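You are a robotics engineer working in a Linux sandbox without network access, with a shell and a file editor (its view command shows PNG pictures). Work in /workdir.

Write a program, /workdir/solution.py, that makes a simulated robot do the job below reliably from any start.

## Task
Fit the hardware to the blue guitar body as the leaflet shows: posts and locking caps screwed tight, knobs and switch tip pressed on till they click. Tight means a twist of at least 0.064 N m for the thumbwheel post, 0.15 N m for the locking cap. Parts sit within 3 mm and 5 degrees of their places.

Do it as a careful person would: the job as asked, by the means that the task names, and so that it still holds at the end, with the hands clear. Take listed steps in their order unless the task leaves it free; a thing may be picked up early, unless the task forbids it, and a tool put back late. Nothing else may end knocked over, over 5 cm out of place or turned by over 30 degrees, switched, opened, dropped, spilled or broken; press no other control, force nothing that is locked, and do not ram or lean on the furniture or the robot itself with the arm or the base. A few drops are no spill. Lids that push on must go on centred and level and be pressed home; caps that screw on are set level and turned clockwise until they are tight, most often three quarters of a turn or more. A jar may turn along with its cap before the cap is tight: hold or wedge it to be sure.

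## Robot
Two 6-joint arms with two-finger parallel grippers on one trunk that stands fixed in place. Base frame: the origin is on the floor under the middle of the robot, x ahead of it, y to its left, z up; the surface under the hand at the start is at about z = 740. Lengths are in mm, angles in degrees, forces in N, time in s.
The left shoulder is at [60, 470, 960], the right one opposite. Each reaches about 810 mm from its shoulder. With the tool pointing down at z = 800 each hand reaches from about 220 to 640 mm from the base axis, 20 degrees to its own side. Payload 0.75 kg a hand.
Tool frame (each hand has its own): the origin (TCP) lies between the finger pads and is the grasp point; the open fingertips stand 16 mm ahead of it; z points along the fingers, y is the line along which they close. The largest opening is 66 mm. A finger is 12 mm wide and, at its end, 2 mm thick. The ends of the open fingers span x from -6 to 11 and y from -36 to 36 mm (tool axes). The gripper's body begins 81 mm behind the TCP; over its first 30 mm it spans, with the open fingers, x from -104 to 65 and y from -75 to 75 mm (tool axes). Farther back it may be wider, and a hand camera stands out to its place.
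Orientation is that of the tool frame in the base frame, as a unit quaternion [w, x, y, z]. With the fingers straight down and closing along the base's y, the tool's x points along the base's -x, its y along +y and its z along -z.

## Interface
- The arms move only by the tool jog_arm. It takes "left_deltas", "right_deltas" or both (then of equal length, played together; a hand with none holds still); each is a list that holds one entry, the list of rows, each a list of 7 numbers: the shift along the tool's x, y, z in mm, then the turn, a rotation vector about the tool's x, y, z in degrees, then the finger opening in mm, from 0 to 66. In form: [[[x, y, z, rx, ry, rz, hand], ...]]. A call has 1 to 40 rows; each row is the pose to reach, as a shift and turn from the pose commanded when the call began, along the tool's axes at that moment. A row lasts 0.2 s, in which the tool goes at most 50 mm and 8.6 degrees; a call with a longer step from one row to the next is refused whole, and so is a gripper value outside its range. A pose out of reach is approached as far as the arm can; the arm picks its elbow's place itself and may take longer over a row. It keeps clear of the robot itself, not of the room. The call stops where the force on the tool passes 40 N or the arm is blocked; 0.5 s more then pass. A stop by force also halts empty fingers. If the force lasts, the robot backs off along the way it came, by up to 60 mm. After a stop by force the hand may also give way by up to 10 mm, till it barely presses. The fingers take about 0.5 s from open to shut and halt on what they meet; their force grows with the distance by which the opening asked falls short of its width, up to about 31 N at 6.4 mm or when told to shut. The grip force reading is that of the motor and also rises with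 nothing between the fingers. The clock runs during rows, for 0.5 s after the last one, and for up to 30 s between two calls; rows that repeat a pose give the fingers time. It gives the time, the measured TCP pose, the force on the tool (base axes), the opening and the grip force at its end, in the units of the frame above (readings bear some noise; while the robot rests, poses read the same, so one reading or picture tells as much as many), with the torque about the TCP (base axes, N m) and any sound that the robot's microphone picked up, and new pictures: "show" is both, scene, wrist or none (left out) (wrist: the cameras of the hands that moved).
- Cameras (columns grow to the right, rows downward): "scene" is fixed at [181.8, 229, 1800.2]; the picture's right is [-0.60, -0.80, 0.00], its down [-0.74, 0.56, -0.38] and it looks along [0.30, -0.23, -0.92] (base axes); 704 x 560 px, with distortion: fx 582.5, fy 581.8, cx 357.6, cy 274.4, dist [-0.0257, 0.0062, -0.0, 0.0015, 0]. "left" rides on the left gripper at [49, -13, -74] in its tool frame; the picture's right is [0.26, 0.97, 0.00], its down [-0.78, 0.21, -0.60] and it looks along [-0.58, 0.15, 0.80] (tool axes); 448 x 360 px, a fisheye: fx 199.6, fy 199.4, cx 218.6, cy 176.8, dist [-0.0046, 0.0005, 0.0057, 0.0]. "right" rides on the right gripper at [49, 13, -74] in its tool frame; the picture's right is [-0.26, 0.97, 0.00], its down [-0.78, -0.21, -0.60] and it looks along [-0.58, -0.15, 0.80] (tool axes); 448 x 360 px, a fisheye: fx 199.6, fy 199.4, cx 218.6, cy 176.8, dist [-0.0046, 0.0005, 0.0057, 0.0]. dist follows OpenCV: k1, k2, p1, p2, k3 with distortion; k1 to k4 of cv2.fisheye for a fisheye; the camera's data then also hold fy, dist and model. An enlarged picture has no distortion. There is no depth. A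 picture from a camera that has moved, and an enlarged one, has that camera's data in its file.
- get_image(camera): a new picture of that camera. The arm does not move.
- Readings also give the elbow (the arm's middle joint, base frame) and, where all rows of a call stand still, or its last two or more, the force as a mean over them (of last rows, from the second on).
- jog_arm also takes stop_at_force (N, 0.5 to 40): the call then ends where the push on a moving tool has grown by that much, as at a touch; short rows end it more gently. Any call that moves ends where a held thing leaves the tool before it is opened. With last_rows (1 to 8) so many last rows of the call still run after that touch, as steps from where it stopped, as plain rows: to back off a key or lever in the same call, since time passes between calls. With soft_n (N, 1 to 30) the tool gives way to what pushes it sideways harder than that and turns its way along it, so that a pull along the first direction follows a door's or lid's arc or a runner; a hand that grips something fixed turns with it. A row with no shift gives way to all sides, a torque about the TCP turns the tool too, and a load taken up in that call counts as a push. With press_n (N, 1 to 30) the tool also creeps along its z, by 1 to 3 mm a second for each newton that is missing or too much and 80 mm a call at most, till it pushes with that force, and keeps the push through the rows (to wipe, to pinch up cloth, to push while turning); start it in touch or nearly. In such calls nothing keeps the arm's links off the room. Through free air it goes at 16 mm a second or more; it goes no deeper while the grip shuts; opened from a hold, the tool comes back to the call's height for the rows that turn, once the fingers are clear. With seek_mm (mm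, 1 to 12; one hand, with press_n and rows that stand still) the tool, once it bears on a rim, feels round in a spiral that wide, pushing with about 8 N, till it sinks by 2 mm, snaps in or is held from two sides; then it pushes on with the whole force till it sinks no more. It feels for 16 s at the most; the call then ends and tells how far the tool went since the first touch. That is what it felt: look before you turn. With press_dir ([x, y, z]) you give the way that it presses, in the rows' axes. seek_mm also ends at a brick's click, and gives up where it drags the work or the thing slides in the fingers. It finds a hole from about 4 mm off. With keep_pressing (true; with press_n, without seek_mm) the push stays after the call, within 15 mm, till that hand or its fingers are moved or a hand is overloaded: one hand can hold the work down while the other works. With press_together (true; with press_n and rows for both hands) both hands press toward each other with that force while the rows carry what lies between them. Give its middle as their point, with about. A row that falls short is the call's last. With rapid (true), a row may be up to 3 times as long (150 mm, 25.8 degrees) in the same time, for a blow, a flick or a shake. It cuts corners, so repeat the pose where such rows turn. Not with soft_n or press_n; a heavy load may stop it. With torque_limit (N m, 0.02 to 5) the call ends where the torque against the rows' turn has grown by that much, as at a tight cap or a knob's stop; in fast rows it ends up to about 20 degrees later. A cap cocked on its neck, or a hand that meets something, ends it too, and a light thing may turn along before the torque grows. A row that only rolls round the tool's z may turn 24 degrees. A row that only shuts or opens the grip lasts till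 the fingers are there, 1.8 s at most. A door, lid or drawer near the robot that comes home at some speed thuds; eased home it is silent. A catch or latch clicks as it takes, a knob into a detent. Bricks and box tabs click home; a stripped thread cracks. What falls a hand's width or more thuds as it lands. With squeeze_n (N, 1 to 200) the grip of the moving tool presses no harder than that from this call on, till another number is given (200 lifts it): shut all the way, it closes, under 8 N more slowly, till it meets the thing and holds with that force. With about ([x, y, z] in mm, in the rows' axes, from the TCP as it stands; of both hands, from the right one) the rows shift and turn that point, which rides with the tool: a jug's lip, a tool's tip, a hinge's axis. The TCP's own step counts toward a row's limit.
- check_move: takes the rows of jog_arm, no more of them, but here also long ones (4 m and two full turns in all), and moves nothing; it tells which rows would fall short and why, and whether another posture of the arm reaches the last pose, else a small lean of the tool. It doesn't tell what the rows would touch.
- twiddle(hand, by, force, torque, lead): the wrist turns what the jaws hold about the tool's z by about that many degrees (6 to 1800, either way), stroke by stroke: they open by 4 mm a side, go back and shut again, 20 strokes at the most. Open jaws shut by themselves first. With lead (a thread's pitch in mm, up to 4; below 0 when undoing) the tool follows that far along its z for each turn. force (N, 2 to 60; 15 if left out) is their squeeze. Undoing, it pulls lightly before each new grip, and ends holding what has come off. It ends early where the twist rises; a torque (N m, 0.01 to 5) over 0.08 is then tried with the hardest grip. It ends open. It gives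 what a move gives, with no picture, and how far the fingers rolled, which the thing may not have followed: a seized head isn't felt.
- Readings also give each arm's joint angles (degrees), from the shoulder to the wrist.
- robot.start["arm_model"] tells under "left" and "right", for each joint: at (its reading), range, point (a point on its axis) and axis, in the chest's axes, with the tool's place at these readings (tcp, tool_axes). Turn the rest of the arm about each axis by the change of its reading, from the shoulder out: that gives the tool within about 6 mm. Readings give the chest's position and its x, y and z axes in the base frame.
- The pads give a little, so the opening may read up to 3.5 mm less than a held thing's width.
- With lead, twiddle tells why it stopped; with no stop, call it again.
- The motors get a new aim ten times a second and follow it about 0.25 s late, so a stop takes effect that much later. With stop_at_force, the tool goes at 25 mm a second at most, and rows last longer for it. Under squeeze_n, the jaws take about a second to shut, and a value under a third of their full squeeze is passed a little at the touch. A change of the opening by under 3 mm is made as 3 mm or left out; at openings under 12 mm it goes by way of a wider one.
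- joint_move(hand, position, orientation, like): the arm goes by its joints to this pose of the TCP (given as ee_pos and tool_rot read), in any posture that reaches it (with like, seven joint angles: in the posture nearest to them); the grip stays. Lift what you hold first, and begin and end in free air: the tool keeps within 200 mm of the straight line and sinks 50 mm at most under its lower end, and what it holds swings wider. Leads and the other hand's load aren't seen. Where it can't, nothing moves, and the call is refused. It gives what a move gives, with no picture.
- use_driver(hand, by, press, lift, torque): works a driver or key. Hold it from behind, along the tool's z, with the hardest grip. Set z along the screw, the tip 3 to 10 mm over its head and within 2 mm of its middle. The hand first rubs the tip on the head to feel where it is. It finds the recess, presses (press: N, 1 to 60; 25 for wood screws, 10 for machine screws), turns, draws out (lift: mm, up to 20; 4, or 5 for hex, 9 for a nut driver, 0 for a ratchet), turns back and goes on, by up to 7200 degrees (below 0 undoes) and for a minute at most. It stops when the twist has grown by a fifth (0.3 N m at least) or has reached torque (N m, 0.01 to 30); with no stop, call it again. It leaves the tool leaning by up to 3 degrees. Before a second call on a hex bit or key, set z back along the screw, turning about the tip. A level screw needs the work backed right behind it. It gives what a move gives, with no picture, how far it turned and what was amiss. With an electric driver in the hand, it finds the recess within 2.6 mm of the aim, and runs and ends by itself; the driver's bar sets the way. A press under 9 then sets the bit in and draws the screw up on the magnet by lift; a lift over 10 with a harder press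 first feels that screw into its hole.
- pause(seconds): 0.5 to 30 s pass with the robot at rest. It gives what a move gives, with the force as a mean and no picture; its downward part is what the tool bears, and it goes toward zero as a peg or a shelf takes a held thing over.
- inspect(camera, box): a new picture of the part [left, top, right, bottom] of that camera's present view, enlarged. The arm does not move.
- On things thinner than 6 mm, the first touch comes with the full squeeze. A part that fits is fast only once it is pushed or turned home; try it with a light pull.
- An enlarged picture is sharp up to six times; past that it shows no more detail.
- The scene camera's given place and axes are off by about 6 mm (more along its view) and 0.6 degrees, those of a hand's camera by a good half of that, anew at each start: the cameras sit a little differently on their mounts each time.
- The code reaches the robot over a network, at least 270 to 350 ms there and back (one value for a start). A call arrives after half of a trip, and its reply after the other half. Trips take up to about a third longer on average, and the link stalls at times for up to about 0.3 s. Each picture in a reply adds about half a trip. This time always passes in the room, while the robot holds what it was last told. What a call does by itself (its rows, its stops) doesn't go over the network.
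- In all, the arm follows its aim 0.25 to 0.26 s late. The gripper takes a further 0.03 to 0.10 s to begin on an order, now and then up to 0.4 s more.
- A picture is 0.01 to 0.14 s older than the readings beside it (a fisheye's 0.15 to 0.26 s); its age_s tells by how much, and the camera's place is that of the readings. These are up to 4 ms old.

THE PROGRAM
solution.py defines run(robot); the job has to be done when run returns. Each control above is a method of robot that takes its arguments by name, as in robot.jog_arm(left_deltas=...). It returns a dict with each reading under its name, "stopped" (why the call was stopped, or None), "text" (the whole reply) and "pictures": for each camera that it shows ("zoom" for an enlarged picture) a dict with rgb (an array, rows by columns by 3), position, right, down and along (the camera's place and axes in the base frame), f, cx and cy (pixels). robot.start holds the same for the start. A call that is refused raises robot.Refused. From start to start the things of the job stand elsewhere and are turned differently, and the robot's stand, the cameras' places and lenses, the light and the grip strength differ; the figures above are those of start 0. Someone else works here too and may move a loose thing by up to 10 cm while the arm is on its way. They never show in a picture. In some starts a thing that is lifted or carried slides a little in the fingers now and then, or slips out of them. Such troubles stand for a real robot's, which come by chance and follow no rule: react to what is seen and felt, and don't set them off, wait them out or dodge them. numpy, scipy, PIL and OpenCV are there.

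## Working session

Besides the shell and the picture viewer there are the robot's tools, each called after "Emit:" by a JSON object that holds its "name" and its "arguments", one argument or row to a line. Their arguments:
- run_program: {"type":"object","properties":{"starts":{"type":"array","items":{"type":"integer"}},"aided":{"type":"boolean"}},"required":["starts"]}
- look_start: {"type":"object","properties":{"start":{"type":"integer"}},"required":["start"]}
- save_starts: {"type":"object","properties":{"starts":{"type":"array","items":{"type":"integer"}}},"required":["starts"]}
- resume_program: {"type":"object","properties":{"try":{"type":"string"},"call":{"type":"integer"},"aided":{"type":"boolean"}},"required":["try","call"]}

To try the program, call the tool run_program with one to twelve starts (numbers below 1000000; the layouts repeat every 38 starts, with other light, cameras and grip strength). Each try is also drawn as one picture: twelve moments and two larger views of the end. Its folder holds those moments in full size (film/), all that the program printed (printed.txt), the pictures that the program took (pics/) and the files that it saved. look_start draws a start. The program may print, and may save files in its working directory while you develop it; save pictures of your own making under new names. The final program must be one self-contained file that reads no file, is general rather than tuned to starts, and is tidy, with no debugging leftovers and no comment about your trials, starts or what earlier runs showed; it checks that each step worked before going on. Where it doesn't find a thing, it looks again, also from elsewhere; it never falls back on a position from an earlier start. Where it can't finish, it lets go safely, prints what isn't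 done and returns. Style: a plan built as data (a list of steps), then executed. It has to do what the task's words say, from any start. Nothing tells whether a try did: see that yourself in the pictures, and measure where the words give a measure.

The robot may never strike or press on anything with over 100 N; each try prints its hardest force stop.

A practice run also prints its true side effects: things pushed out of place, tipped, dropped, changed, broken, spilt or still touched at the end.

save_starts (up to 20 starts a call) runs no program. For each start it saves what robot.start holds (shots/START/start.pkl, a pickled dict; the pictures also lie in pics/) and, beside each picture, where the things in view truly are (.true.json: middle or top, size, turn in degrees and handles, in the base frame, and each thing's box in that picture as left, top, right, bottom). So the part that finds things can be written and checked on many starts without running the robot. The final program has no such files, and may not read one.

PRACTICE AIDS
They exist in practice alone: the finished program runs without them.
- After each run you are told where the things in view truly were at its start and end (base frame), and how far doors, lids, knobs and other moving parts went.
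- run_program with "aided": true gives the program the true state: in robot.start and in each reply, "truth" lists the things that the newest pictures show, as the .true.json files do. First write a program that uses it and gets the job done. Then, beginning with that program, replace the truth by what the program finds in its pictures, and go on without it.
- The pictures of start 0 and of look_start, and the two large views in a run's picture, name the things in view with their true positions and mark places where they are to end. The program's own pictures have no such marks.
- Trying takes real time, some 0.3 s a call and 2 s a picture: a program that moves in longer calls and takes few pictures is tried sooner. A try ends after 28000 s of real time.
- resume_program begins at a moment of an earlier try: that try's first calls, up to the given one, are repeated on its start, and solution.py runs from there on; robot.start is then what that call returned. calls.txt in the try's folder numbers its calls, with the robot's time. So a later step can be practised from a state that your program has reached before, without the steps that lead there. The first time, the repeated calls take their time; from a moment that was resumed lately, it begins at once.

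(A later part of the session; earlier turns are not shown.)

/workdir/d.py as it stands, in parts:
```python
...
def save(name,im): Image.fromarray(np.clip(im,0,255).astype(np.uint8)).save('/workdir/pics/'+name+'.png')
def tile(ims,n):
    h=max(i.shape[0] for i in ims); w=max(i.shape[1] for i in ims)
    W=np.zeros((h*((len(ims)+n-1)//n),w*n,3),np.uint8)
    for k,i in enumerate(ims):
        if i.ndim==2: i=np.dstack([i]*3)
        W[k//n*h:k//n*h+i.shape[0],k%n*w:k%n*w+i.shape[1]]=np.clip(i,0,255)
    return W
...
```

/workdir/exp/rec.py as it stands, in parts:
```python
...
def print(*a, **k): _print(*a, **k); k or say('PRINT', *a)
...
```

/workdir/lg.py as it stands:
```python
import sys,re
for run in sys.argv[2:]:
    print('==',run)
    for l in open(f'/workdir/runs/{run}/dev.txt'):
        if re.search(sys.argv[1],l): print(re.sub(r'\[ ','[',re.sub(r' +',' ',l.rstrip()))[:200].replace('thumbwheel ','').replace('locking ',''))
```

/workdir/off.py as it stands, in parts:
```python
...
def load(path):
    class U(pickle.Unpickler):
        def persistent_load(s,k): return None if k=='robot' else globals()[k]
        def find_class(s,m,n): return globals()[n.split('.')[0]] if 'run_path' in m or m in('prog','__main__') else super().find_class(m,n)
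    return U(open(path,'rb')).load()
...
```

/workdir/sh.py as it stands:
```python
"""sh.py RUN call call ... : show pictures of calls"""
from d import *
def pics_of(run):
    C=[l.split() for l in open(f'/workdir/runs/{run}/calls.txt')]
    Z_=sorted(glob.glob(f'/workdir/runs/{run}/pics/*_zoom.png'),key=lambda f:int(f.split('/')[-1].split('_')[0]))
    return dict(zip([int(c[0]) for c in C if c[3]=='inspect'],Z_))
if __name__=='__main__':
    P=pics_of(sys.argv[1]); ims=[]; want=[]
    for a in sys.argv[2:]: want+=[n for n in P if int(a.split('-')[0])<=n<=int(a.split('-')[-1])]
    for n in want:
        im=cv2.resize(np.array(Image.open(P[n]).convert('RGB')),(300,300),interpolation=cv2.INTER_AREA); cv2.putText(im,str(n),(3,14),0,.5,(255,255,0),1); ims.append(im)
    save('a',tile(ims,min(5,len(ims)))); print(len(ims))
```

View /workdir/runs/011_start6/film.png

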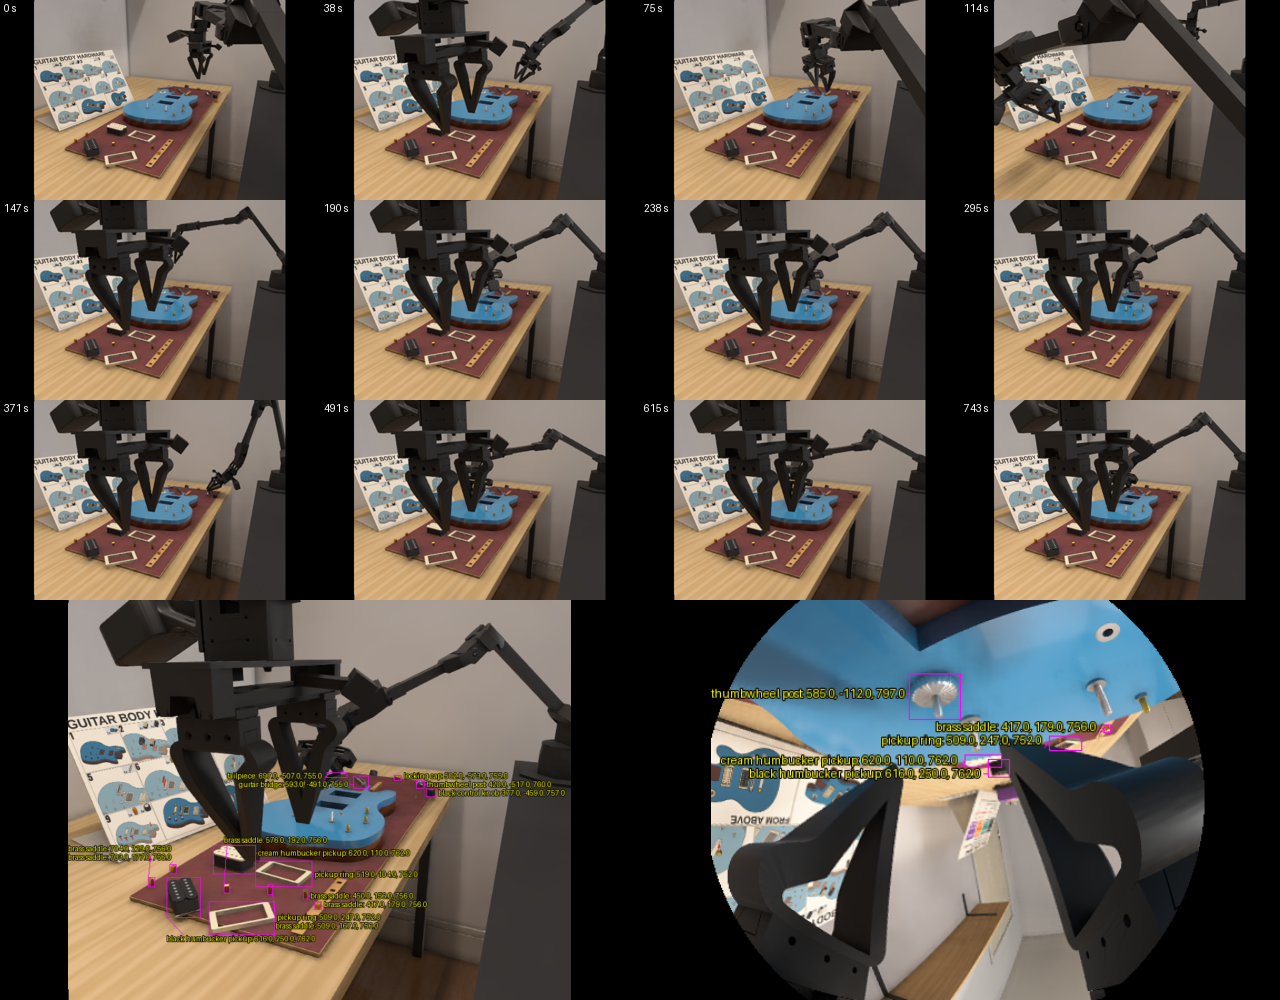

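```bash
cd /workdir && for d in runs/010_start*; do if grep -q "STEP switch" $d/dev.txt; then echo == $d; sed -n '/STEP switch/,/STEP [^s]/p' $d/dev.txt | sed 's/  */ /g; s/\[ /[/g' | cut -c1-170 | grep -v "settle\|body\|found" | tail -22; fi; done; grep -n "def press" -A32 runs/010_start2/solution.py | head -60
```

```text
== runs/010_start5
[471 1079] sink 7.2 [79.56 -145.48 16.96] -> [79.91 -146.9 14.61] F [0.0, -1.2, 0.9]
[472 1079] measure_on 14.6 [-0.1 -0.08 0.3 0.12 0.26 0.08] sc 0.82 y 1.34 w 8.6
[473 1079] mate [-0.14 -0.14 -0. 0. -0. 0. ] sc 0.90 seen 4
[476 1086] sink 7.6 [79.59 -145.33 17.41] -> [79.88 -146.61 13.82] F [2.1, 0.2, 1.0]
[477 1086] measure_on 13.8 [-0. -0.07 0.16 0.11 0.25 0.15] sc 0.82 y 1.29 w 8.6
[478 1086] mate [0.06 0.1 0. 0. -0. -0.01] sc 0.92 seen 4
[479 1089] PRINT switch tip at (78, -144): it does not go in; putting it back
[482 1098] sink 6.4 [-113.24 -349.2 -35.81] -> [-112.68 -349.21 -35.75] F [-4.7, -1.1, 12.8]
[484 1101] again switch tip [-118.7 -346.6 -39.3] t87 h155 sc0.83 [2.15 -1.05 -3.95]
[484 1101] Traceback (most recent call last):
 File "solution.py", line 2028, in run
 fitter.carry_out(step)
 ~~~~~~~~~~~~~~~~^^^^^^
 File "solution.py", line 1650, in carry_out
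 if (part := self.advance(part, step)) is None:
 ~~~~~~~~~~~~^^^^^^^^^^^^
 File "solution.py", line 2034, in advance
 if Rec.t > LIMIT + 100: raise RuntimeError('late')
 ^^^^^^^^^^^^^^^^^^^^^^^^^^
RuntimeError: late

[484 1101] cpu 48.090839276
== runs/010_start7
[54 143] plan switch tip [-22. -331.1 -39.5] t86 h-31 sc0.63 right final lean 49 -38 tips [0. 0. 10.] open 28.0
[56 149] again switch tip [-23.9 -332.3 -39.7] t86 h-34 sc0.70 [-1.92 -1.15 -0.24]
[65 165] measure [-2.76 -0.12 -0.52 0.53 -4.78 0.24] sc 0.83 y 0.47 w 7.4
[67 172] measure [-0.05 0.12 1.1 -0.68 1.56 -0.55] sc 0.93 y 0.45 w 7.4
[69 172] mate [0.14 -0.15 0.11 0.13 -0.07 0.01] sc 0.87 seen 92
[74 183] lowered 8.2 [82.13 -142.62 16.72] F [-2.1, -0.9, 5.9]
[75 183] measure_on 14.2 [-1.03 -0.21 2.41 -0.11 -0.29 -0.11] sc 0.93 y 0.21 w 7.2
[76 183] mate [0. 0. 0. 0. 0. 0.] sc 0.00 seen 0
[81 193] sink 6.2 [79.18 -145.08 15.86] -> [78.76 -144.7 14.59] F [2.8, 0.3, 4.1]
[82 193] measure_on 14.6 [0.07 0.06 -0.21 -0.03 -0.24 -0.03] sc 0.96 y 0.26 w 7.2
[83 193] mate [0.13 -0.11 -0. -0. 0. -0.02] sc 0.82 seen 24
[86 199] sink 7.2 [78.97 -144.67 16.92] -> [78. -144.41 12.84] F [0.8, 0.4, 0.6]
[88 203] lowered 10.6 [78.2 -144.16 11.44] F [2.9, 0.6, 1.4]
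[88 203] inserted [-0.26 0.49 -2.77 1.42 0.87 -0.35] z 11.4
[89 205] push [-0. -0. -10.] [77.95 -148.54 8.68] F [5.52, 5.79, 18.42] False
[90 207] STOPPED stopped in row 4 (right hand): the held thing left the tool; the commanded pose is now the measured one
[91 208] push [-0. -0. -15.] [71.94 -164.17 -12. ] F None False
[96 214] examine switch tip at (78, -144) [0.28 -0.6 12.18 0.76 -4.28 -0.09] sc 0.87 seen 57 TRUE []
[100 222] sink 8.0 [76.98 -145.65 33.41] -> [76.4 -145.75 29.36] F [-3.9, -1.3, 1.5]
[101 224] push [-0. -0. -15.] [71.92 -165.73 1.25] F [2.7, 2.5, 15.01] False
[106 229] examine switch tip at (78, -144) [0.31 -0.63 11.3 1.55 0.18 0.06] sc 0.87 seen 55 TRUE []
[106 229] STEP knob at (-92, 18)grep: runs/010_start2/solution.py: No such file or directory
```

```bash
cd /workdir && sed 's/  */ /g; s/\[ /[/g' runs/011_start1/dev.txt | cut -c1-170 | sed -n '/STEP switch/,$p' | grep -v "settle" | head -90
```

```text
[50 143] STEP switch tip at (78, -144)
[50 143] plan switch tip [-144.6 -314.2 -39.2] t86 h161 sc0.63 right final lean 33 -53 tips [1.16 0. 6.59] open 16.0
[52 149] again switch tip [-144.4 -311.7 -39.3] t86 h161 sc0.82 [0.2 2.5 -0.04]
[58 159] measure [-0.14 0.26 0.06 0.07 0.06 -0.55] sc 0.86 y 0.70 w 8.1
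[60 165] measure [-0.85 -0.2 1.46 0.47 0.05 -0.3 ] sc 0.94 y 0.51 w 8.1
[61 165] body [-0.27 -0.14 -2.9 0.06 0.28 0.29] sc 0.87 seen 108
[62 165] mate [0.14 -0.28 -0.01 -0. -0. -0.01] sc 0.91 seen 46
[65 172] sink 9.4 [76.36 -143.93 15.01] -> [75.52 -144.11 10.8 ] F [-2.2, 0.6, 2.6]
[66 172] measure_on 12.1 [0.64 0.14 -1.17 0.22 0.06 -0.05] sc 0.87 y 0.67 w 8.1
[67 172] mate [0. 0. 0. 0. 0. 0.] sc 0.74 seen 9
[69 176] sink 6.1 [78.48 -143.98 13.73] -> [77.96 -144.07 10.32] F [-1.3, 0.9, 1.1]
[70 178] lowered 8.5 [78.73 -143.31 10.48] F [-1.6, -1.4, 4.0]
[71 178] measure_on 10.5 [-0.25 -0.2 -0.42 0.71 -2.19 0.61] sc 0.92 y 0.62 w 8.1
[72 178] mate [0.38 -0.38 -0.01 0. -0.01 0.01] sc 0.80 seen 12
[77 188] sink 7.4 [79.34 -145.34 15.01] -> [77.97 -143.94 10.45] F [2.3, 1.1, -0.3]
[78 190] lowered 8.5 [78.57 -143.66 11.07] F [-1.6, -1.0, 1.1]
[79 190] measure_on 11.1 [0.02 0.02 0. 0.13 0.12 -0.12] sc 0.92 y 0.63 w 8.1
[80 190] mate [0.1 -0.21 -0.01 0. -0. -0.04] sc 0.81 seen 13
[85 200] sink 6.3 [79.13 -144.74 13.88] -> [77.86 -144.05 10.39] F [0.7, 1.1, 0.2]
[86 202] lowered 8.5 [78.29 -143.71 10.6 ] F [-3.3, -0.8, 3.6]
[87 202] measure_on 10.6 [-0.01 0.02 -0.21 -0.34 -0.52 0.27] sc 0.92 y 0.65 w 8.1
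[88 202] mate [-0.14 0.23 0.01 0. -0.01 0.02] sc 0.79 seen 13
[92 210] sink 5.9 [78.45 -144.75 13.48] -> [77.9 -144.24 10.78] F [0.9, 0.6, 0.4]
[93 212] lowered 8.5 [79.05 -143.69 11.94] F [-2.0, -0.3, 1.1]
[94 212] measure_on 12.1 [0.27 0.07 -0.55 0.18 -0.04 -0.08] sc 0.92 y 0.73 w 8.1
[95 212] mate [-0.21 -0.06 0. 0. -0. -0. ] sc 0.79 seen 12
[100 221] sink 7.3 [78.39 -143.89 14.85] -> [77.75 -144.63 11.42] F [1.1, 0.2, -0.2]
[101 223] lowered 8.5 [78.22 -144.24 11.04] F [-3.4, -0.6, 2.6]
[102 223] measure_on 11.0 [0.11 -0.01 -0.17 -0.35 0.02 0.31] sc 0.91 y 0.73 w 8.1
[103 223] mate [0.17 -0.08 -0. 0. -0.01 -0. ] sc 0.76 seen 12
[107 231] sink 5.9 [78.6 -145.06 13.44] -> [77.94 -144.77 11.6 ] F [-0.8, 0.4, 0.0]
[108 231] measure_on 11.6 [0.02 0.07 -0.1 0.12 0.12 -0.16] sc 0.93 y 0.80 w 8.1
[109 231] mate [0.13 0.08 0. 0. -0.01 0. ] sc 0.70 seen 13
[111 235] sink 6.2 [79.33 -144.86 13.82] -> [78.16 -144.65 10.78] F [-1.3, -0.6, 0.0]
[112 237] lowered 8.5 [78.68 -143.96 10.44] F [-3.7, -3.5, 1.6]
[113 237] measure_on 10.4 [-0.16 -0.13 -0.27 -0.16 -1.63 0.58] sc 0.92 y 0.73 w 8.1
[114 237] mate [0.15 -0.02 0. 0. -0. -0.05] sc 0.78 seen 13
[120 249] sink 7.0 [79.91 -145.41 14.54] -> [78.13 -144.49 11.05] F [0.2, 0.4, 1.1]
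[121 250] lowered 8.5 [78.9 -143.85 11.3 ] F [-5.0, -3.1, 3.4]
[122 250] measure_on 11.3 [-0.18 0.04 -0.46 -0.14 -1.74 0.21] sc 0.92 y 0.78 w 8.1
[123 250] mate [-0.13 -0.11 -0.01 0. -0.01 -0.01] sc 0.73 seen 12
[126 257] sink 6.1 [78.78 -145.28 13.69] -> [78.1 -144.64 11.31] F [0.4, 1.6, 1.6]
[127 259] lowered 8.5 [78.24 -144.28 10.43] F [-4.6, -2.7, 2.4]
[128 259] measure_on 10.4 [-0.12 0.02 0.15 -0.4 -0.15 0.01] sc 0.93 y 0.77 w 8.1
[129 259] mate [0. 0. 0. 0. 0. 0.] sc 0.64 seen 11
[133 267] sink 6.6 [78.92 -145.39 14.15] -> [78.17 -144.3 11.5 ] F [-1.8, 0.1, 0.6]
[134 267] measure_on 11.5 [0.04 0.03 -0.08 -0.27 0.01 0.08] sc 0.93 y 0.80 w 8.1
[135 267] mate [-0.07 0.15 0. 0. -0.01 0.03] sc 0.71 seen 12
[138 273] sink 7.7 [79.47 -145.08 15.3 ] -> [78. -144.55 11.4 ] F [1.9, 0.8, -0.5]
[139 275] lowered 8.5 [78.43 -144.24 10.43] F [-1.3, -2.8, 1.9]
[140 275] measure_on 10.4 [-0. -0. -0.01 -0.34 -0.05 0.16] sc 0.93 y 0.79 w 8.1
[141 275] mate [0.17 0.11 0. 0. -0. -0.01] sc 0.69 seen 12
[144 281] sink 5.9 [78.8 -145.21 13.47] -> [78.14 -144.58 11.56] F [0.5, 0.8, -0.8]
[145 281] measure_on 11.6 [0.09 0.05 -0.16 -0.3 0. 0.11] sc 0.92 y 0.83 w 8.1
[146 281] mate [-0.12 -0.17 -0.01 0. -0.01 -0.01] sc 0.71 seen 12
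[150 289] sink 6.5 [78.85 -145.42 14.11] -> [77.86 -144.63 11.79] F [0.8, 1.5, 0.7]
[151 289] measure_on 12.1 [0.38 0.15 -0.71 -0.37 0.07 0.07] sc 0.91 y 0.95 w 8.1
[152 289] mate [0.02 -0.12 -0.01 0. -0.01 -0.02] sc 0.72 seen 12
[154 294] sink 6.6 [79.27 -145.24 14.15] -> [78.21 -144.95 10.35] F [-0.4, 0.7, 1.9]
[155 295] lowered 8.5 [78.64 -144.79 10.58] F [-3.1, -2.6, 4.9]
[156 295] measure_on 10.6 [0.02 -0.01 -0.07 -0.27 -0.11 0.13] sc 0.92 y 0.94 w 8.1
[157 295] mate [0.05 0.22 0.01 0. -0. -0.01] sc 0.69 seen 12
[161 303] sink 6.5 [79.57 -145.44 14.1 ] -> [78.15 -145.1 10.8 ] F [-0.9, -0.1, 0.7]
[162 305] lowered 8.5 [78.56 -144.82 10.7 ] F [-2.3, -2.6, 2.8]
[163 305] measure_on 10.7 [0.1 0.02 -0.21 -0.25 -0.12 0.16] sc 0.91 y 0.96 w 8.1
[164 305] mate [0. 0.14 0.01 0. -0.01 -0.01] sc 0.67 seen 13
[167 312] sink 6.7 [77.69 -144.73 14.25] -> [78.07 -145.25 12.46] F [-0.1, 0.8, 1.6]
[168 312] measure_on 12.1 [-0.22 -0.11 0.52 0.37 0.07 -0.06] sc 0.92 y 0.87 w 8.1
[169 312] mate [-0.19 -0.23 -0.01 0. -0.01 -0.03] sc 0.69 seen 12
[172 318] sink 7.5 [78.93 -146.06 15.03] -> [78.12 -144.89 12.07] F [0.0, 2.5, 0.6]
[173 318] measure_on 12.1 [0.02 0.08 -0.13 -0.32 -0.03 0.01] sc 0.92 y 0.92 w 8.1
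[174 318] mate [0.02 -0.04 -0. 0. -0.01 -0.01] sc 0.71 seen 12
[178 325] sink 7.1 [78.56 -145.79 14.7 ] -> [78.28 -145.07 11.51] F [2.8, 1.0, 0.7]
[179 325] measure_on 11.5 [0.21 0.07 -0.39 0.25 0.01 -0.21] sc 0.89 y 0.98 w 8.1
[180 325] mate [0.03 -0.06 -0. 0. -0. -0.01] sc 0.73 seen 12
[183 332] sink 6.5 [77.34 -144.6 14.1 ] -> [78.12 -144.92 12.51] F [2.3, 1.9, 1.1]
[184 332] measure_on 12.1 [-0.15 -0.04 0.32 -0.2 0.05 0.1 ] sc 0.91 y 0.93 w 8.1
[185 332] mate [0.07 0.09 0. 0. -0.01 -0.01] sc 0.71 seen 12
[190 341] sink 7.3 [78.2 -144.29 14.82] -> [78.26 -144.86 10.94] F [-0.1, 0.7, 0.5]
[191 343] lowered 8.5 [78.73 -144.56 10.62] F [-3.4, -1.8, 2.7]
[192 343] measure_on 10.6 [0.07 -0.04 -0.09 0.33 -0. -0.12] sc 0.92 y 0.90 w 8.1
[193 343] mate [0. 0. 0. 0. 0. 0.] sc 0.63 seen 12
[195 348] PRINT switch tip at (78, -144): it does not go in; putting it back
[198 357] sink 4.3 [-137.25 -314.82 -36.92] -> [-137.3 -315.24 -38.57] F [0.8, 0.8, 2.6]
[200 359] again switch tip [-144.1 -313.4 -39.3] t86 h160 sc0.80 [1.65 -1.21 -0.52]
[200 359] plan switch tip [-144.1 -313.4 -39.3] t86 h160 sc0.80 right final lean 33 -53 tips [-1.16 0. 6.59] open 16.0
[202 362] PRINT switch tip at (78, -144): it is not where it was; looking again
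[207 367] found switch tip [-111.5 -368.6 -39.3] t86 h-143 sc0.64
[207 367] hunted switch tip 1
[207 367] plan switch tip [-111.5 -368.6 -39.3] t86 h-143 sc0.64 right final lean 34 -53 tips [-1.16 0. 6.59] open 16.0
```

```bash
cd /workdir && python3 lg.py 'stroke|STOPPED' 011_start{5,18,6,4} | grep -v STOPPED; python3 - <<'E'
from sh import *
ims=[]
for run,ns in (('011_start5',[171,175,183,194]),('011_start18',[174,179,186,196]),('011_start6',[249,260,281,300])):
    P=pics_of(run)
    for n in ns:
        n=min(P,key=lambda k:abs(k-n))
        im=np.array(Image.open(P[n]).convert('RGB')); im=cv2.resize(im,(380,380),interpolation=cv2.INTER_AREA); cv2.putText(im,run[-7:]+' '+str(n),(3,14),0,.5,(255,255,0),1); ims.append(im)
save('a',tile(ims,4))
E
```

```text
== 011_start5
[132 308] stroke left 130 lean 20 tips [43.89 92.06 19.56]
== 011_start18
[122 273] stroke right 75 lean 45 tips [42.58 94.18 20.54]
== 011_start6
[208 419] stroke right 110 lean 25 tips [42.81 45.79 4.4 ]
== 011_start4
[199 400] stroke right 20 lean 45 tips [44.43 46.08 5.69]
```

View /workdir/pics/a.png

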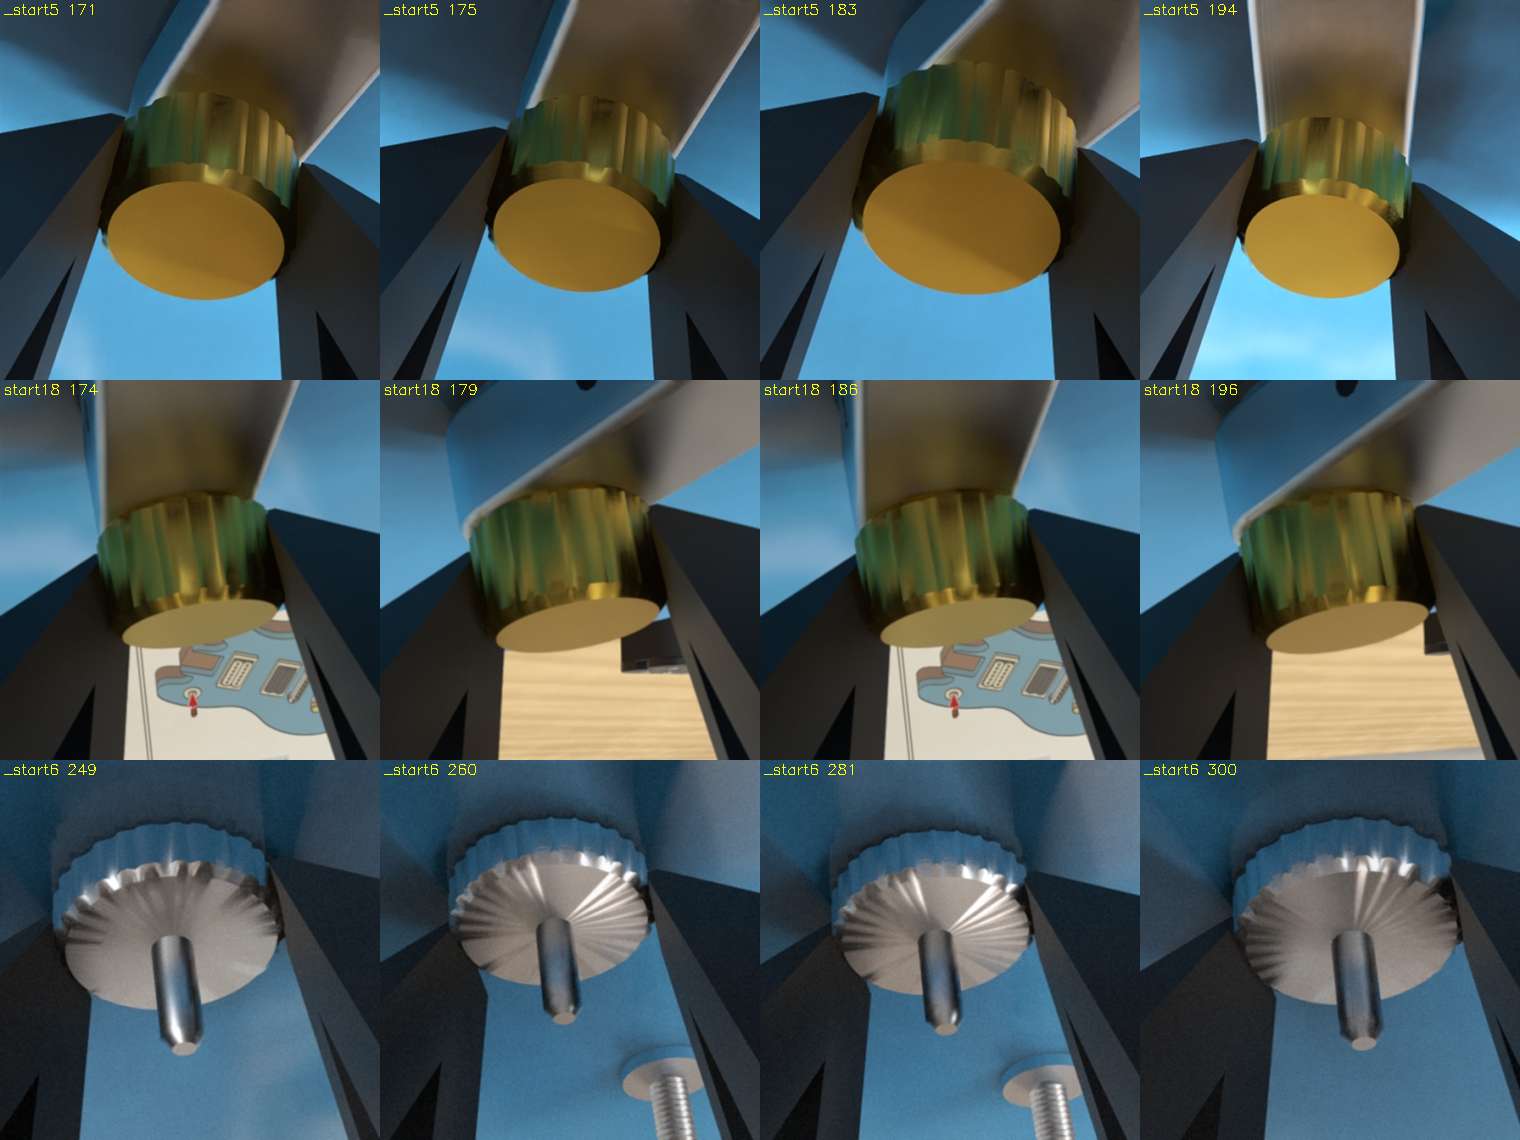

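```bash
cd /workdir && sed 's/  */ /g; s/\[ /[/g' runs/011_start8/dev.txt | cut -c1-170 | sed -n '/cpu/,/STEP saddle\|STEP brass/p' | grep -v "settle" | head -75
```

```text
[53 152] cpu 29.282263549 ['bla', 'bri', 'cre', 'kno', 'kno', 'kno', 'loc', 'loc', 'pic', 'pic', 'sad', 'sad', 'sad', 'sad', 'sad', 'sad', 'swi', 'tai', 'thu', 'thu'] 20
[53 152] STEP thumbwheel post at (43, 44)
[53 152] plan thumbwheel post [-125.9 -244.2 -32.9] t90 h159 sc0.67 right via thumbwheel post [30. -294. -33.1] t47 h120 sc0.67 lean -0 -43 tips [-1.5 0. 12.8] open 28.0
[55 159] again thumbwheel post [-123.6 -241.3 -32.9] t90 h159 sc0.74 [2.33 2.88 -0.02]
[64 174] measure [-0.07 -0.13 0.24 0.54 -0.87 0.65] sc 0.49 y 0.53 w 20.4
[67 183] sink 5.1 [35.05 -302.62 -40.13] -> [33.1 -302.29 -43.38] F [-0.5, -1.2, 0.4]
[69 186] again thumbwheel post [28.2 -294.5 -33.3] t48 h122 sc0.75 [-0.11 -0.9 0.96]
[69 186] plan thumbwheel post [28.2 -294.5 -33.3] t48 h122 sc0.75 right final lean 10 -38 tips [-3.41 0. 11.64] open 28.0
[71 190] again thumbwheel post [28.2 -293.2 -33.4] t48 h119 sc0.72 [0.02 1.25 -0.06]
[77 200] measure [-0.5 0.04 0.54 -0.82 -0.41 0.27] sc 0.61 y 0.42 w 20.4
[79 210] measure [-0. -0.1 0.01 1.53 0.17 -1.46] sc 0.63 y 0.39 w 20.4
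[80 210] body [0.12 -0.34 0.02 -0.16 -0.19 0.06] sc 0.89 seen 87
[81 210] mate [-0.11 0.05 -0. 0.01 0. 0. ] sc 0.94 seen 48
[84 218] sink 11.4 [42.46 40.42 5.06] -> [41.32 39.3 -0.41] F [0.0, -0.3, 5.7]
[85 218] measure_on 0.2 [0.18 0.09 -0.39 -0.03 -0.14 -0.04] sc 0.62 y 0.47 w 20.4
[86 218] mate [0. 0. 0. 0. 0. 0.] sc 0.00 seen 0
[90 226] sink 6.6 [43.85 44.4 2.29] -> [42.31 43.41 -3.55] F [0.1, 0.3, 0.3]
[91 228] lowered -6.2 [42.81 43.55 -6.21] F [-0.9, -0.8, 2.5]
[91 228] inserted [-0.2 -0.15 -6.38 -0.42 0.18 -0.38] z -6.2
[92 230] STEP thumbwheel post at (-43, 44)
[92 230] plan thumbwheel post [92.1 -314.6 -33. ] t46 h-63 sc0.47 right final lean 23 -23 tips [-1.27 0. 10.65] open 40.0
[94 235] PRINT thumbwheel post at (-43, 44): it is not where it was; looking again
[99 243] hunted thumbwheel post 0
[171 384] hunted thumbwheel post 0
[171 384] FAILED no thumbwheel post is to be seen
[171 384] STEP bridge at (0, 44)
[171 384] plan bridge [123.9 -317.4 -38.2] t0 h169 sc0.65 right final lean -0 0 tips [0. 0. 3.] open 22.0
[173 391] again bridge [127. -315.7 -37.9] t1 h169 sc0.83 [3.1 1.77 0.23]
[180 403] measure [0.52 -0.43 0.22 1.73 0.33 0.41] sc 0.73 y 0.25 w 15.3
[182 408] measure [-0.18 -0.07 0.24 0.17 -0.41 0.03] sc 0.74 y 0.19 w 15.3
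[183 408] body [0.82 -0.13 0.38 0.02 0.02 0.08] sc 0.83 seen 272
[184 408] mate [-0.23 -0.06 0.01 0. 0.01 0.04] sc 0.07 seen 194
[189 419] sink 7.4 [0.8 44.35 23.88] -> [0.1 42.83 16.72] F [4.6, 5.1, -0.5]
[191 423] lowered 9.9 [0.37 43.69 10.39] F [-3.7, -2.4, -0.2]
[191 423] inserted [-0.24 -0.11 -10.6 0.23 0.13 0.2 ] z 10.4
[194 427] body [1.06 -0.05 0.33 -0.04 -0.04 0.06] sc 0.69 seen 258
[195 427] examine bridge at (0, 44) [0.49 -0.43 8.39 -0.69 -7.21 0.8 ] sc 0.75 seen 301 TRUE [([442.0, -63.0, 805.0], 7, 91.0)]
[195 427] STEP saddle at (26.25, 44)
[436 812] cpu 75.67353600000001
```

```bash
cd /workdir && sed 's/  */ /g; s/\[ /[/g' runs/011_start12/dev.txt | cut -c1-170 | sed -n '/cpu/,$p' | grep -v "settle" | head -60; grep -i "tailp" runs/011_start12/dev.txt | head -5; python3 - <<'E'
import json,glob
for t in json.load(open(glob.glob('/workdir/shots/12/pics/*scene.true.json')[0])):
    if 'tail' in str(t): print(t)
E
```

```text
[55 142] cpu 27.881253375999997 ['bla', 'cre', 'kno', 'kno', 'kno', 'loc', 'loc', 'pic', 'pic', 'sad', 'sad', 'sad', 'sad', 'sad', 'sad', 'swi', 'tai', 'tai', 'thu', 'thu
[55 142] STEP tailpiece at (0, 92)
[55 142] PRINT tailpiece at (0, 92): no grasp takes the tailpiece to its place; looking again
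[57 146] found bridge [202.9 -299.1 -47. ] t1 h116 sc0.69
[59 150] hunted tailpiece 1
[59 150] plan tailpiece [96. -358. -37.6] t0 h0 sc0.77 right via tailpiece [-138. -62. -37.6] t0 h-90 sc0.77 lean 15 15 tips [-0.78 0. 3.1 ] open 23.6
[61 154] again tailpiece [94.3 -360.2 -37.7] t1 h0 sc0.80 [-1.78 -2.21 -0.11]
[66 162] measure [-0.46 -0.29 0.21 -0.47 -0.66 -0.29] sc 0.74 y 0.17 w 17.2
[69 171] sink 4.7 [-136.3 -62.04 -41.15] -> [-137.3 -62.7 -44.24] F [1.8, 1.2, -1.2]
[71 174] again tailpiece [-136.7 -63.6 -37.3] t0 h-90 sc0.78 [0.54 -0.8 0.51]
[71 174] plan tailpiece [-136.7 -63.6 -37.3] t0 h-90 sc0.78 left final lean -22 -23 tips [-1.85 0. 6.77] open 23.6
[74 184] again tailpiece [-138.1 -64.1 -37.3] t1 h-90 sc0.69 [-1.39 -0.55 0.08]
[80 194] measure [0.63 1.23 0.36 -3.34 -1.12 -1.07] sc 0.70 y 1.34 w 17.2
[83 205] measure [0.31 0.17 2.18 0.09 -4.5 0.36] sc 0.71 y 1.54 w 17.2
[84 205] body [-0.81 -0.76 -0.98 -0.22 -0.29 0.14] sc 0.83 seen 134
[85 205] mate [-0.04 0.03 -0.01 0. -0.04 0.02] sc 0.67 seen 52
[88 213] sink 7.6 [-0.31 90.71 24.67] -> [1.05 91.64 19.86] F [1.6, -0.1, -1.1]
[93 222] lowered 1.0 [3.34 90.02 0.36] F [-3.8, 3.9, 0.8]
[94 222] measure_on 0.4 [0.1 -0.21 0.27 0.55 -2.09 0.22] sc 0.59 y 1.39 w 17.2
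[95 222] mate [-0.09 -0.16 0.01 0. -0.01 -0.12] sc 0.49 seen 30
[101 234] sink 5.7 [-0.39 91.51 22.8 ] -> [-1.3 91.35 20.74] F [-0.5, -0.5, 0.1]
[102 236] lowered 1.0 [0.62 89.78 19.84] F [-2.9, 3.7, 1.4]
[103 236] measure_on 21.6 [1.63 0.39 -1.1 -0.94 1.22 -0.93] sc 0.40 y 1.64 w 17.2
[104 236] mate [0. 0. 0. 0. 0. 0.] sc 0.00 seen 0
[109 245] sink 6.8 [-0.23 89.61 23.92] -> [-0.13 89.86 21.43] F [-1.5, 2.4, 3.2]
[110 245] measure_on 21.6 [1.12 0.03 0.28 -0.07 0.25 -0.17] sc 0.43 y 1.66 w 17.2
[111 245] mate [0. 0. 0. 0. 0. 0.] sc 0.00 seen 0
[113 250] sink 6.8 [-0.89 90.7 23.92] -> [-0.97 90.96 21.85] F [-0.5, 0.0, 0.8]
[114 250] measure_on 21.6 [-0.17 0.11 -0.01 -0.25 1.42 -0.32] sc 0.44 y 1.72 w 17.2
[115 250] mate [0. 0. 0. 0. 0. 0.] sc 0.00 seen 0
[120 259] sink 5.8 [-0.92 91.85 22.94] -> [-0.7 91.7 21.95] F [-1.7, 1.9, 0.7]
[121 259] measure_on 21.6 [0.01 0.08 0.42 -0.03 -0.03 -0.09] sc 0.43 y 1.79 w 17.2
[122 259] mate [0. 0. 0. 0. 0. 0.] sc 0.00 seen 0
[127 269] sink 6.0 [-1.89 91.85 23.08] -> [-2.81 91.64 21.35] F [0.0, -0.6, -0.5]
[128 269] measure_on 21.6 [0.49 -0.19 0.21 0.51 -0.95 0.42] sc 0.44 y 1.67 w 17.2
[129 269] mate [0. 0. 0. 0. 0. 0.] sc 0.00 seen 0
[133 276] sink 6.5 [-0.9 91.27 23.57] -> [-1.12 91.65 21.27] F [1.2, -1.4, -0.9]
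[134 276] measure_on 21.6 [0.68 -0.23 -0.13 0.37 -1.69 0.37] sc 0.46 y 1.49 w 17.2
[135 276] mate [0. 0. 0. 0. 0. 0.] sc 0.00 seen 0
[139 284] sink 7.0 [-0.23 90.5 24.09] -> [-0.76 90.61 23.77] F [-2.5, 3.4, 1.1]
[140 286] sink 7.7 [-0.76 90.61 23.77] -> [-0.31 90.16 23.59] F [0.4, -0.8, 2.4]
[141 286] measure_on 21.6 [0.74 -0.04 2.86 0.83 -3.6 0.74] sc 0.54 y 1.57 w 17.2
[142 286] mate [0. 0. 0. 0. 0. 0.] sc 0.00 seen 0
[146 294] sink 7.3 [-0.5 90.98 24.41] -> [-0.76 90.81 23.5 ] F [-3.1, 3.5, -0.1]
[147 296] sink 7.4 [-0.76 90.81 23.5 ] -> [-0.13 90.28 23.25] F [-2.2, 1.9, 1.9]
[148 296] measure_on 21.6 [0.21 0.27 1.97 -0.58 -2.21 -0.05] sc 0.57 y 1.79 w 17.2
[149 296] mate [0. 0. 0. 0. 0. 0.] sc 0.00 seen 0
[152 302] sink 7.0 [-0.41 90.8 24.08] -> [-0.14 90.62 23.57] F [-2.0, 1.9, 1.7]
[153 304] sink 7.5 [-0.14 90.62 23.57] -> [-0.22 90.31 22.83] F [-1.4, 1.7, 1.3]
[154 304] measure_on 21.6 [-0.4 0.11 0.94 -0.02 -0.99 -0.01] sc 0.58 y 1.89 w 17.2
[155 304] mate [0. 0. 0. 0. 0. 0.] sc 0.00 seen 0
[160 314] sink 7.2 [-0.95 90.78 24.37] -> [-0.69 90.32 21.4 ] F [-2.2, 0.8, -1.1]
[161 314] measure_on 21.6 [0.41 0. 0.5 -0.36 -0.81 -0.04] sc 0.56 y 1.86 w 17.2
[162 314] mate [0. 0. 0. 0. 0. 0.] sc 0.00 seen 0
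[167 323] sink 8.3 [-0.24 90.54 25.37] -> [-0.73 90.91 22.69] F [-0.5, 0.2, 0.0]
[168 325] sink 6.6 [-0.73 90.91 22.69] -> [-0.48 90.37 22.6 ] F [-1.2, 2.9, -0.4]
[169 325] measure_on 21.6 [-0.39 0.27 1.14 -0.42 -0.41 -0.26] sc 0.56 y 2.07 w 17.2
[170 325] mate [0. 0. 0. 0. 0. 0.] sc 0.00 seen 0
[175 335] sink 8.8 [0.27 89.73 25.92] -> [-0.51 89.68 20.78] F [-2.3, 2.6, 1.7]
[178 340] lowered 1.0 [3.08 84.78 18.06] F [-1.3, 1.7, 3.5]
[40 124]   found tailpiece [  96.  -358.   -37.6] t0 h0 sc0.77
[49 136]   found tailpiece [ 203.3 -298.5  -46.6] t0 h107 sc0.53
[55 142] STEP tailpiece at (0, 92)
[55 142] PRINT tailpiece at (0, 92): no grasp takes the tailpiece to its place; looking again
[59 150]   hunted tailpiece 1
```

```bash
cd /workdir && python3 - <<'E'
import json,glob,pickle,numpy as np
np.set_printoptions(precision=0,suppress=True)
for s in range(20):
    T={}
    for f in glob.glob(f'/workdir/shots/{s}/pics/*.true.json'):
        d=json.load(open(f)); d=d if isinstance(d,list) else d.get('things',d)
        for t in d:
            c=t.get('centre') or t.get('middle'); T[(t['name'],tuple(c))]=t
    g=[k[1] for k in T if 'guitar body' in k[0] or k[0].startswith('blue')]
    if s==0: print(sorted(T))
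    print(s,g, [(k[0][:10],k[1]) for k in T if k[1][0]>640 and 'leaf' not in k[0]])
E
```

```text
[('black humbucker pickup', (640.0, 252.0, 758.0)), ('brass saddle', (282.0, 307.0, 756.0)), ('brass saddle', (358.0, 346.0, 756.0)), ('brass saddle', (487.0, 353.0, 756.0)), ('brass saddle', (489.0, 276.0, 756.0)), ('brass saddle', (511.0, 242.0, 756.0)), ('brass saddle', (565.0, 346.0, 756.0)), ('cream humbucker pickup', (637.0, 371.0, 753.0)), ('guitar bridge', (526.0, -266.0, 755.0)), ('locking cap', (513.0, -434.0, 755.0)), ('locking cap', (610.0, -375.0, 755.0)), ('pickup ring', (402.0, 255.0, 752.0)), ('pickup ring', (423.0, 391.0, 752.0)), ('tailpiece', (537.0, -325.0, 755.0)), ('thumbwheel post', (317.0, -303.0, 760.0)), ('thumbwheel post', (640.0, -327.0, 751.0))]
0 [] []
1 [] [('black humb', (686.0, 362.0, 759.0)), ('pickup rin', (673.0, 255.0, 751.0))]
2 [] [('black humb', (646.0, 274.0, 762.0)), ('brass sadd', (654.0, 192.0, 756.0)), ('thumbwheel', (677.0, -433.0, 750.0))]
3 [] [('cream humb', (689.0, 146.0, 759.0)), ('locking ca', (723.0, -465.0, 746.0))]
4 [] [('pickup rin', (740.0, 350.0, 749.0)), ('cream humb', (686.0, 268.0, 762.0)), ('guitar bri', (673.0, -276.0, 755.0)), ('brass sadd', (674.0, 353.0, 756.0)), ('tailpiece', (690.0, -379.0, 755.0)), ('locking ca', (722.0, -224.0, 750.0))]
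5 [] [('black humb', (644.0, 370.0, 762.0)), ('cream humb', (689.0, 267.0, 758.0)), ('locking ca', (676.0, -219.0, 746.0))]
6 [] [('brass sadd', (703.0, 177.0, 756.0)), ('brass sadd', (704.0, 229.0, 756.0)), ('tailpiece', (697.0, -507.0, 755.0)), ('locking ca', (706.0, -431.0, 755.0))]
7 [] [('cream humb', (661.0, 270.0, 762.0)), ('guitar bri', (676.0, -276.0, 753.0)), ('brass sadd', (688.0, 341.0, 747.0))]
8 [] [('thumbwheel', (689.0, -313.0, 751.0))]
9 [] [('black humb', (682.0, 252.0, 759.0)), ('locking ca', (720.0, -477.0, 746.0)), ('locking ca', (657.0, -500.0, 755.0))]
10 [] [('cream humb', (690.0, 212.0, 759.0)), ('locking ca', (650.0, -303.0, 755.0))]
11 [] [('black humb', (681.0, 399.0, 759.0)), ('thumbwheel', (689.0, -253.0, 751.0)), ('locking ca', (702.0, -378.0, 746.0))]
12 [] [('cream humb', (716.0, 245.0, 762.0)), ('guitar bri', (739.0, -306.0, 751.0)), ('brass sadd', (723.0, 338.0, 747.0))]
13 [] []
14 [] []
15 [] []
16 [] [('cream humb', (645.0, 266.0, 762.0)), ('guitar bri', (664.0, -293.0, 755.0))]
17 [] [('thumbwheel', (677.0, -322.0, 751.0))]
18 [] []
19 [] [('black humb', (683.0, 326.0, 762.0)), ('cream humb', (686.0, 251.0, 762.0)), ('tailpiece', (710.0, -406.0, 755.0)), ('thumbwheel', (707.0, -308.0, 760.0)), ('thumbwheel', (730.0, -354.0, 751.0))]
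```

```bash
cd /workdir && ls shots/8/pics && python3 sh.py 011_start8 30-54 && python3 lg.py 'found|leaflet' 011_start8 | head -30
```

```text
000_left.json
000_left.png
000_left.true.json
000_right.json
000_right.png
000_right.true.json
000_scene.json
000_scene.png
000_scene.true.json
18
== 011_start8
[24 96] leaflet [252. 63.] 2.0 0.81
[29 102] found saddle [-47.2 246.2 -37.1] t0 h79 sc0.76
[30 102] found saddle [-160.1 356. -37. ] t0 h-1 sc0.73
[30 102] found saddle [-158.5 405.1 -37.1] t0 h104 sc0.73
[31 102] found saddle [-82.8 318.5 -37. ] t0 h56 sc0.73
[31 102] found saddle [-72. 353.5 -37. ] t0 h40 sc0.63
[33 114] found pickup ring [-19.5 286.7 -40.5] t0 h0 sc0.62
[33 114] found pickup ring [-4.2 380.8 -40.5] t0 h77 sc0.74
[35 114] found saddle [104.4 328.3 -37.1] t0 h13 sc0.74
[37 122] found cream pickup [145.8 240.5 -31. ] t1 h161 sc0.67
[37 122] found black pickup [127.7 387.4 -31. ] t1 h154 sc0.71
[41 132] found knob [-52.3 -250.1 -35.5] t0 h2 sc0.79
[42 132] found post [-125.9 -244.2 -32.9] t90 h159 sc0.67
[42 132] found cap [-164.6 -294.8 -38.1] t0 h-1 sc0.78
[42 132] found switch tip [-111.7 -278.9 -39.4] t86 h8 sc0.65
[45 132] found post [92.1 -314.6 -33. ] t46 h-63 sc0.47
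[45 132] found cap [15. -378.7 -38.1] t0 h-0 sc0.80
[47 132] found knob [-140.7 -430.3 -35.5] t0 h-2 sc0.69
[49 147] found tailpiece [91.6 -361. -37.7] t0 h0 sc0.86
[49 147] found bridge [123.9 -317.4 -38.2] t0 h169 sc0.65
[50 147] found knob [66.5 -258.5 -35.5] t0 h0 sc0.77
```

```bash
cd /workdir && python3 - <<'E'
from sh import *
ims=[cv2.resize(np.array(Image.open('/workdir/shots/8/pics/000_scene.png').convert('RGB')),(760,600))]
P=pics_of('011_start8'); print([n for n in P if 40<n<172])
small=[]
for n in [n for n in P if 43<n<54 or 99<n<172][:40]:
    im=np.array(Image.open(P[n]).convert('RGB')); im=cv2.resize(im,(190,190),interpolation=cv2.INTER_AREA); cv2.putText(im,str(n),(3,14),0,.5,(255,255,0),1); small.append(im)
t=tile(small,8)
top=np.zeros((600,t.shape[1],3),np.uint8); top[:,:760]=ims[0]
im=np.array(Image.open(P[49]).convert('RGB')); top[:,760:1360]=cv2.resize(im,(600,600))
save('a',np.vstack([top,t]))
E
```

```text
[41, 42, 43, 44, 45, 46, 47, 49, 50, 52, 53, 55, 64, 69, 71, 77, 79, 80, 81, 85, 86, 94, 96, 97, 99, 101, 103, 104, 107, 110, 111, 113, 114, 116, 118, 120, 121, 122, 123, 124, 126, 128, 129, 130, 131, 134, 136, 138, 141, 142, 143, 145, 147, 149, 150, 151, 152, 153, 154, 155, 157, 158, 159, 160, 161, 162, 163, 164, 165, 167, 168, 170, 171]
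```

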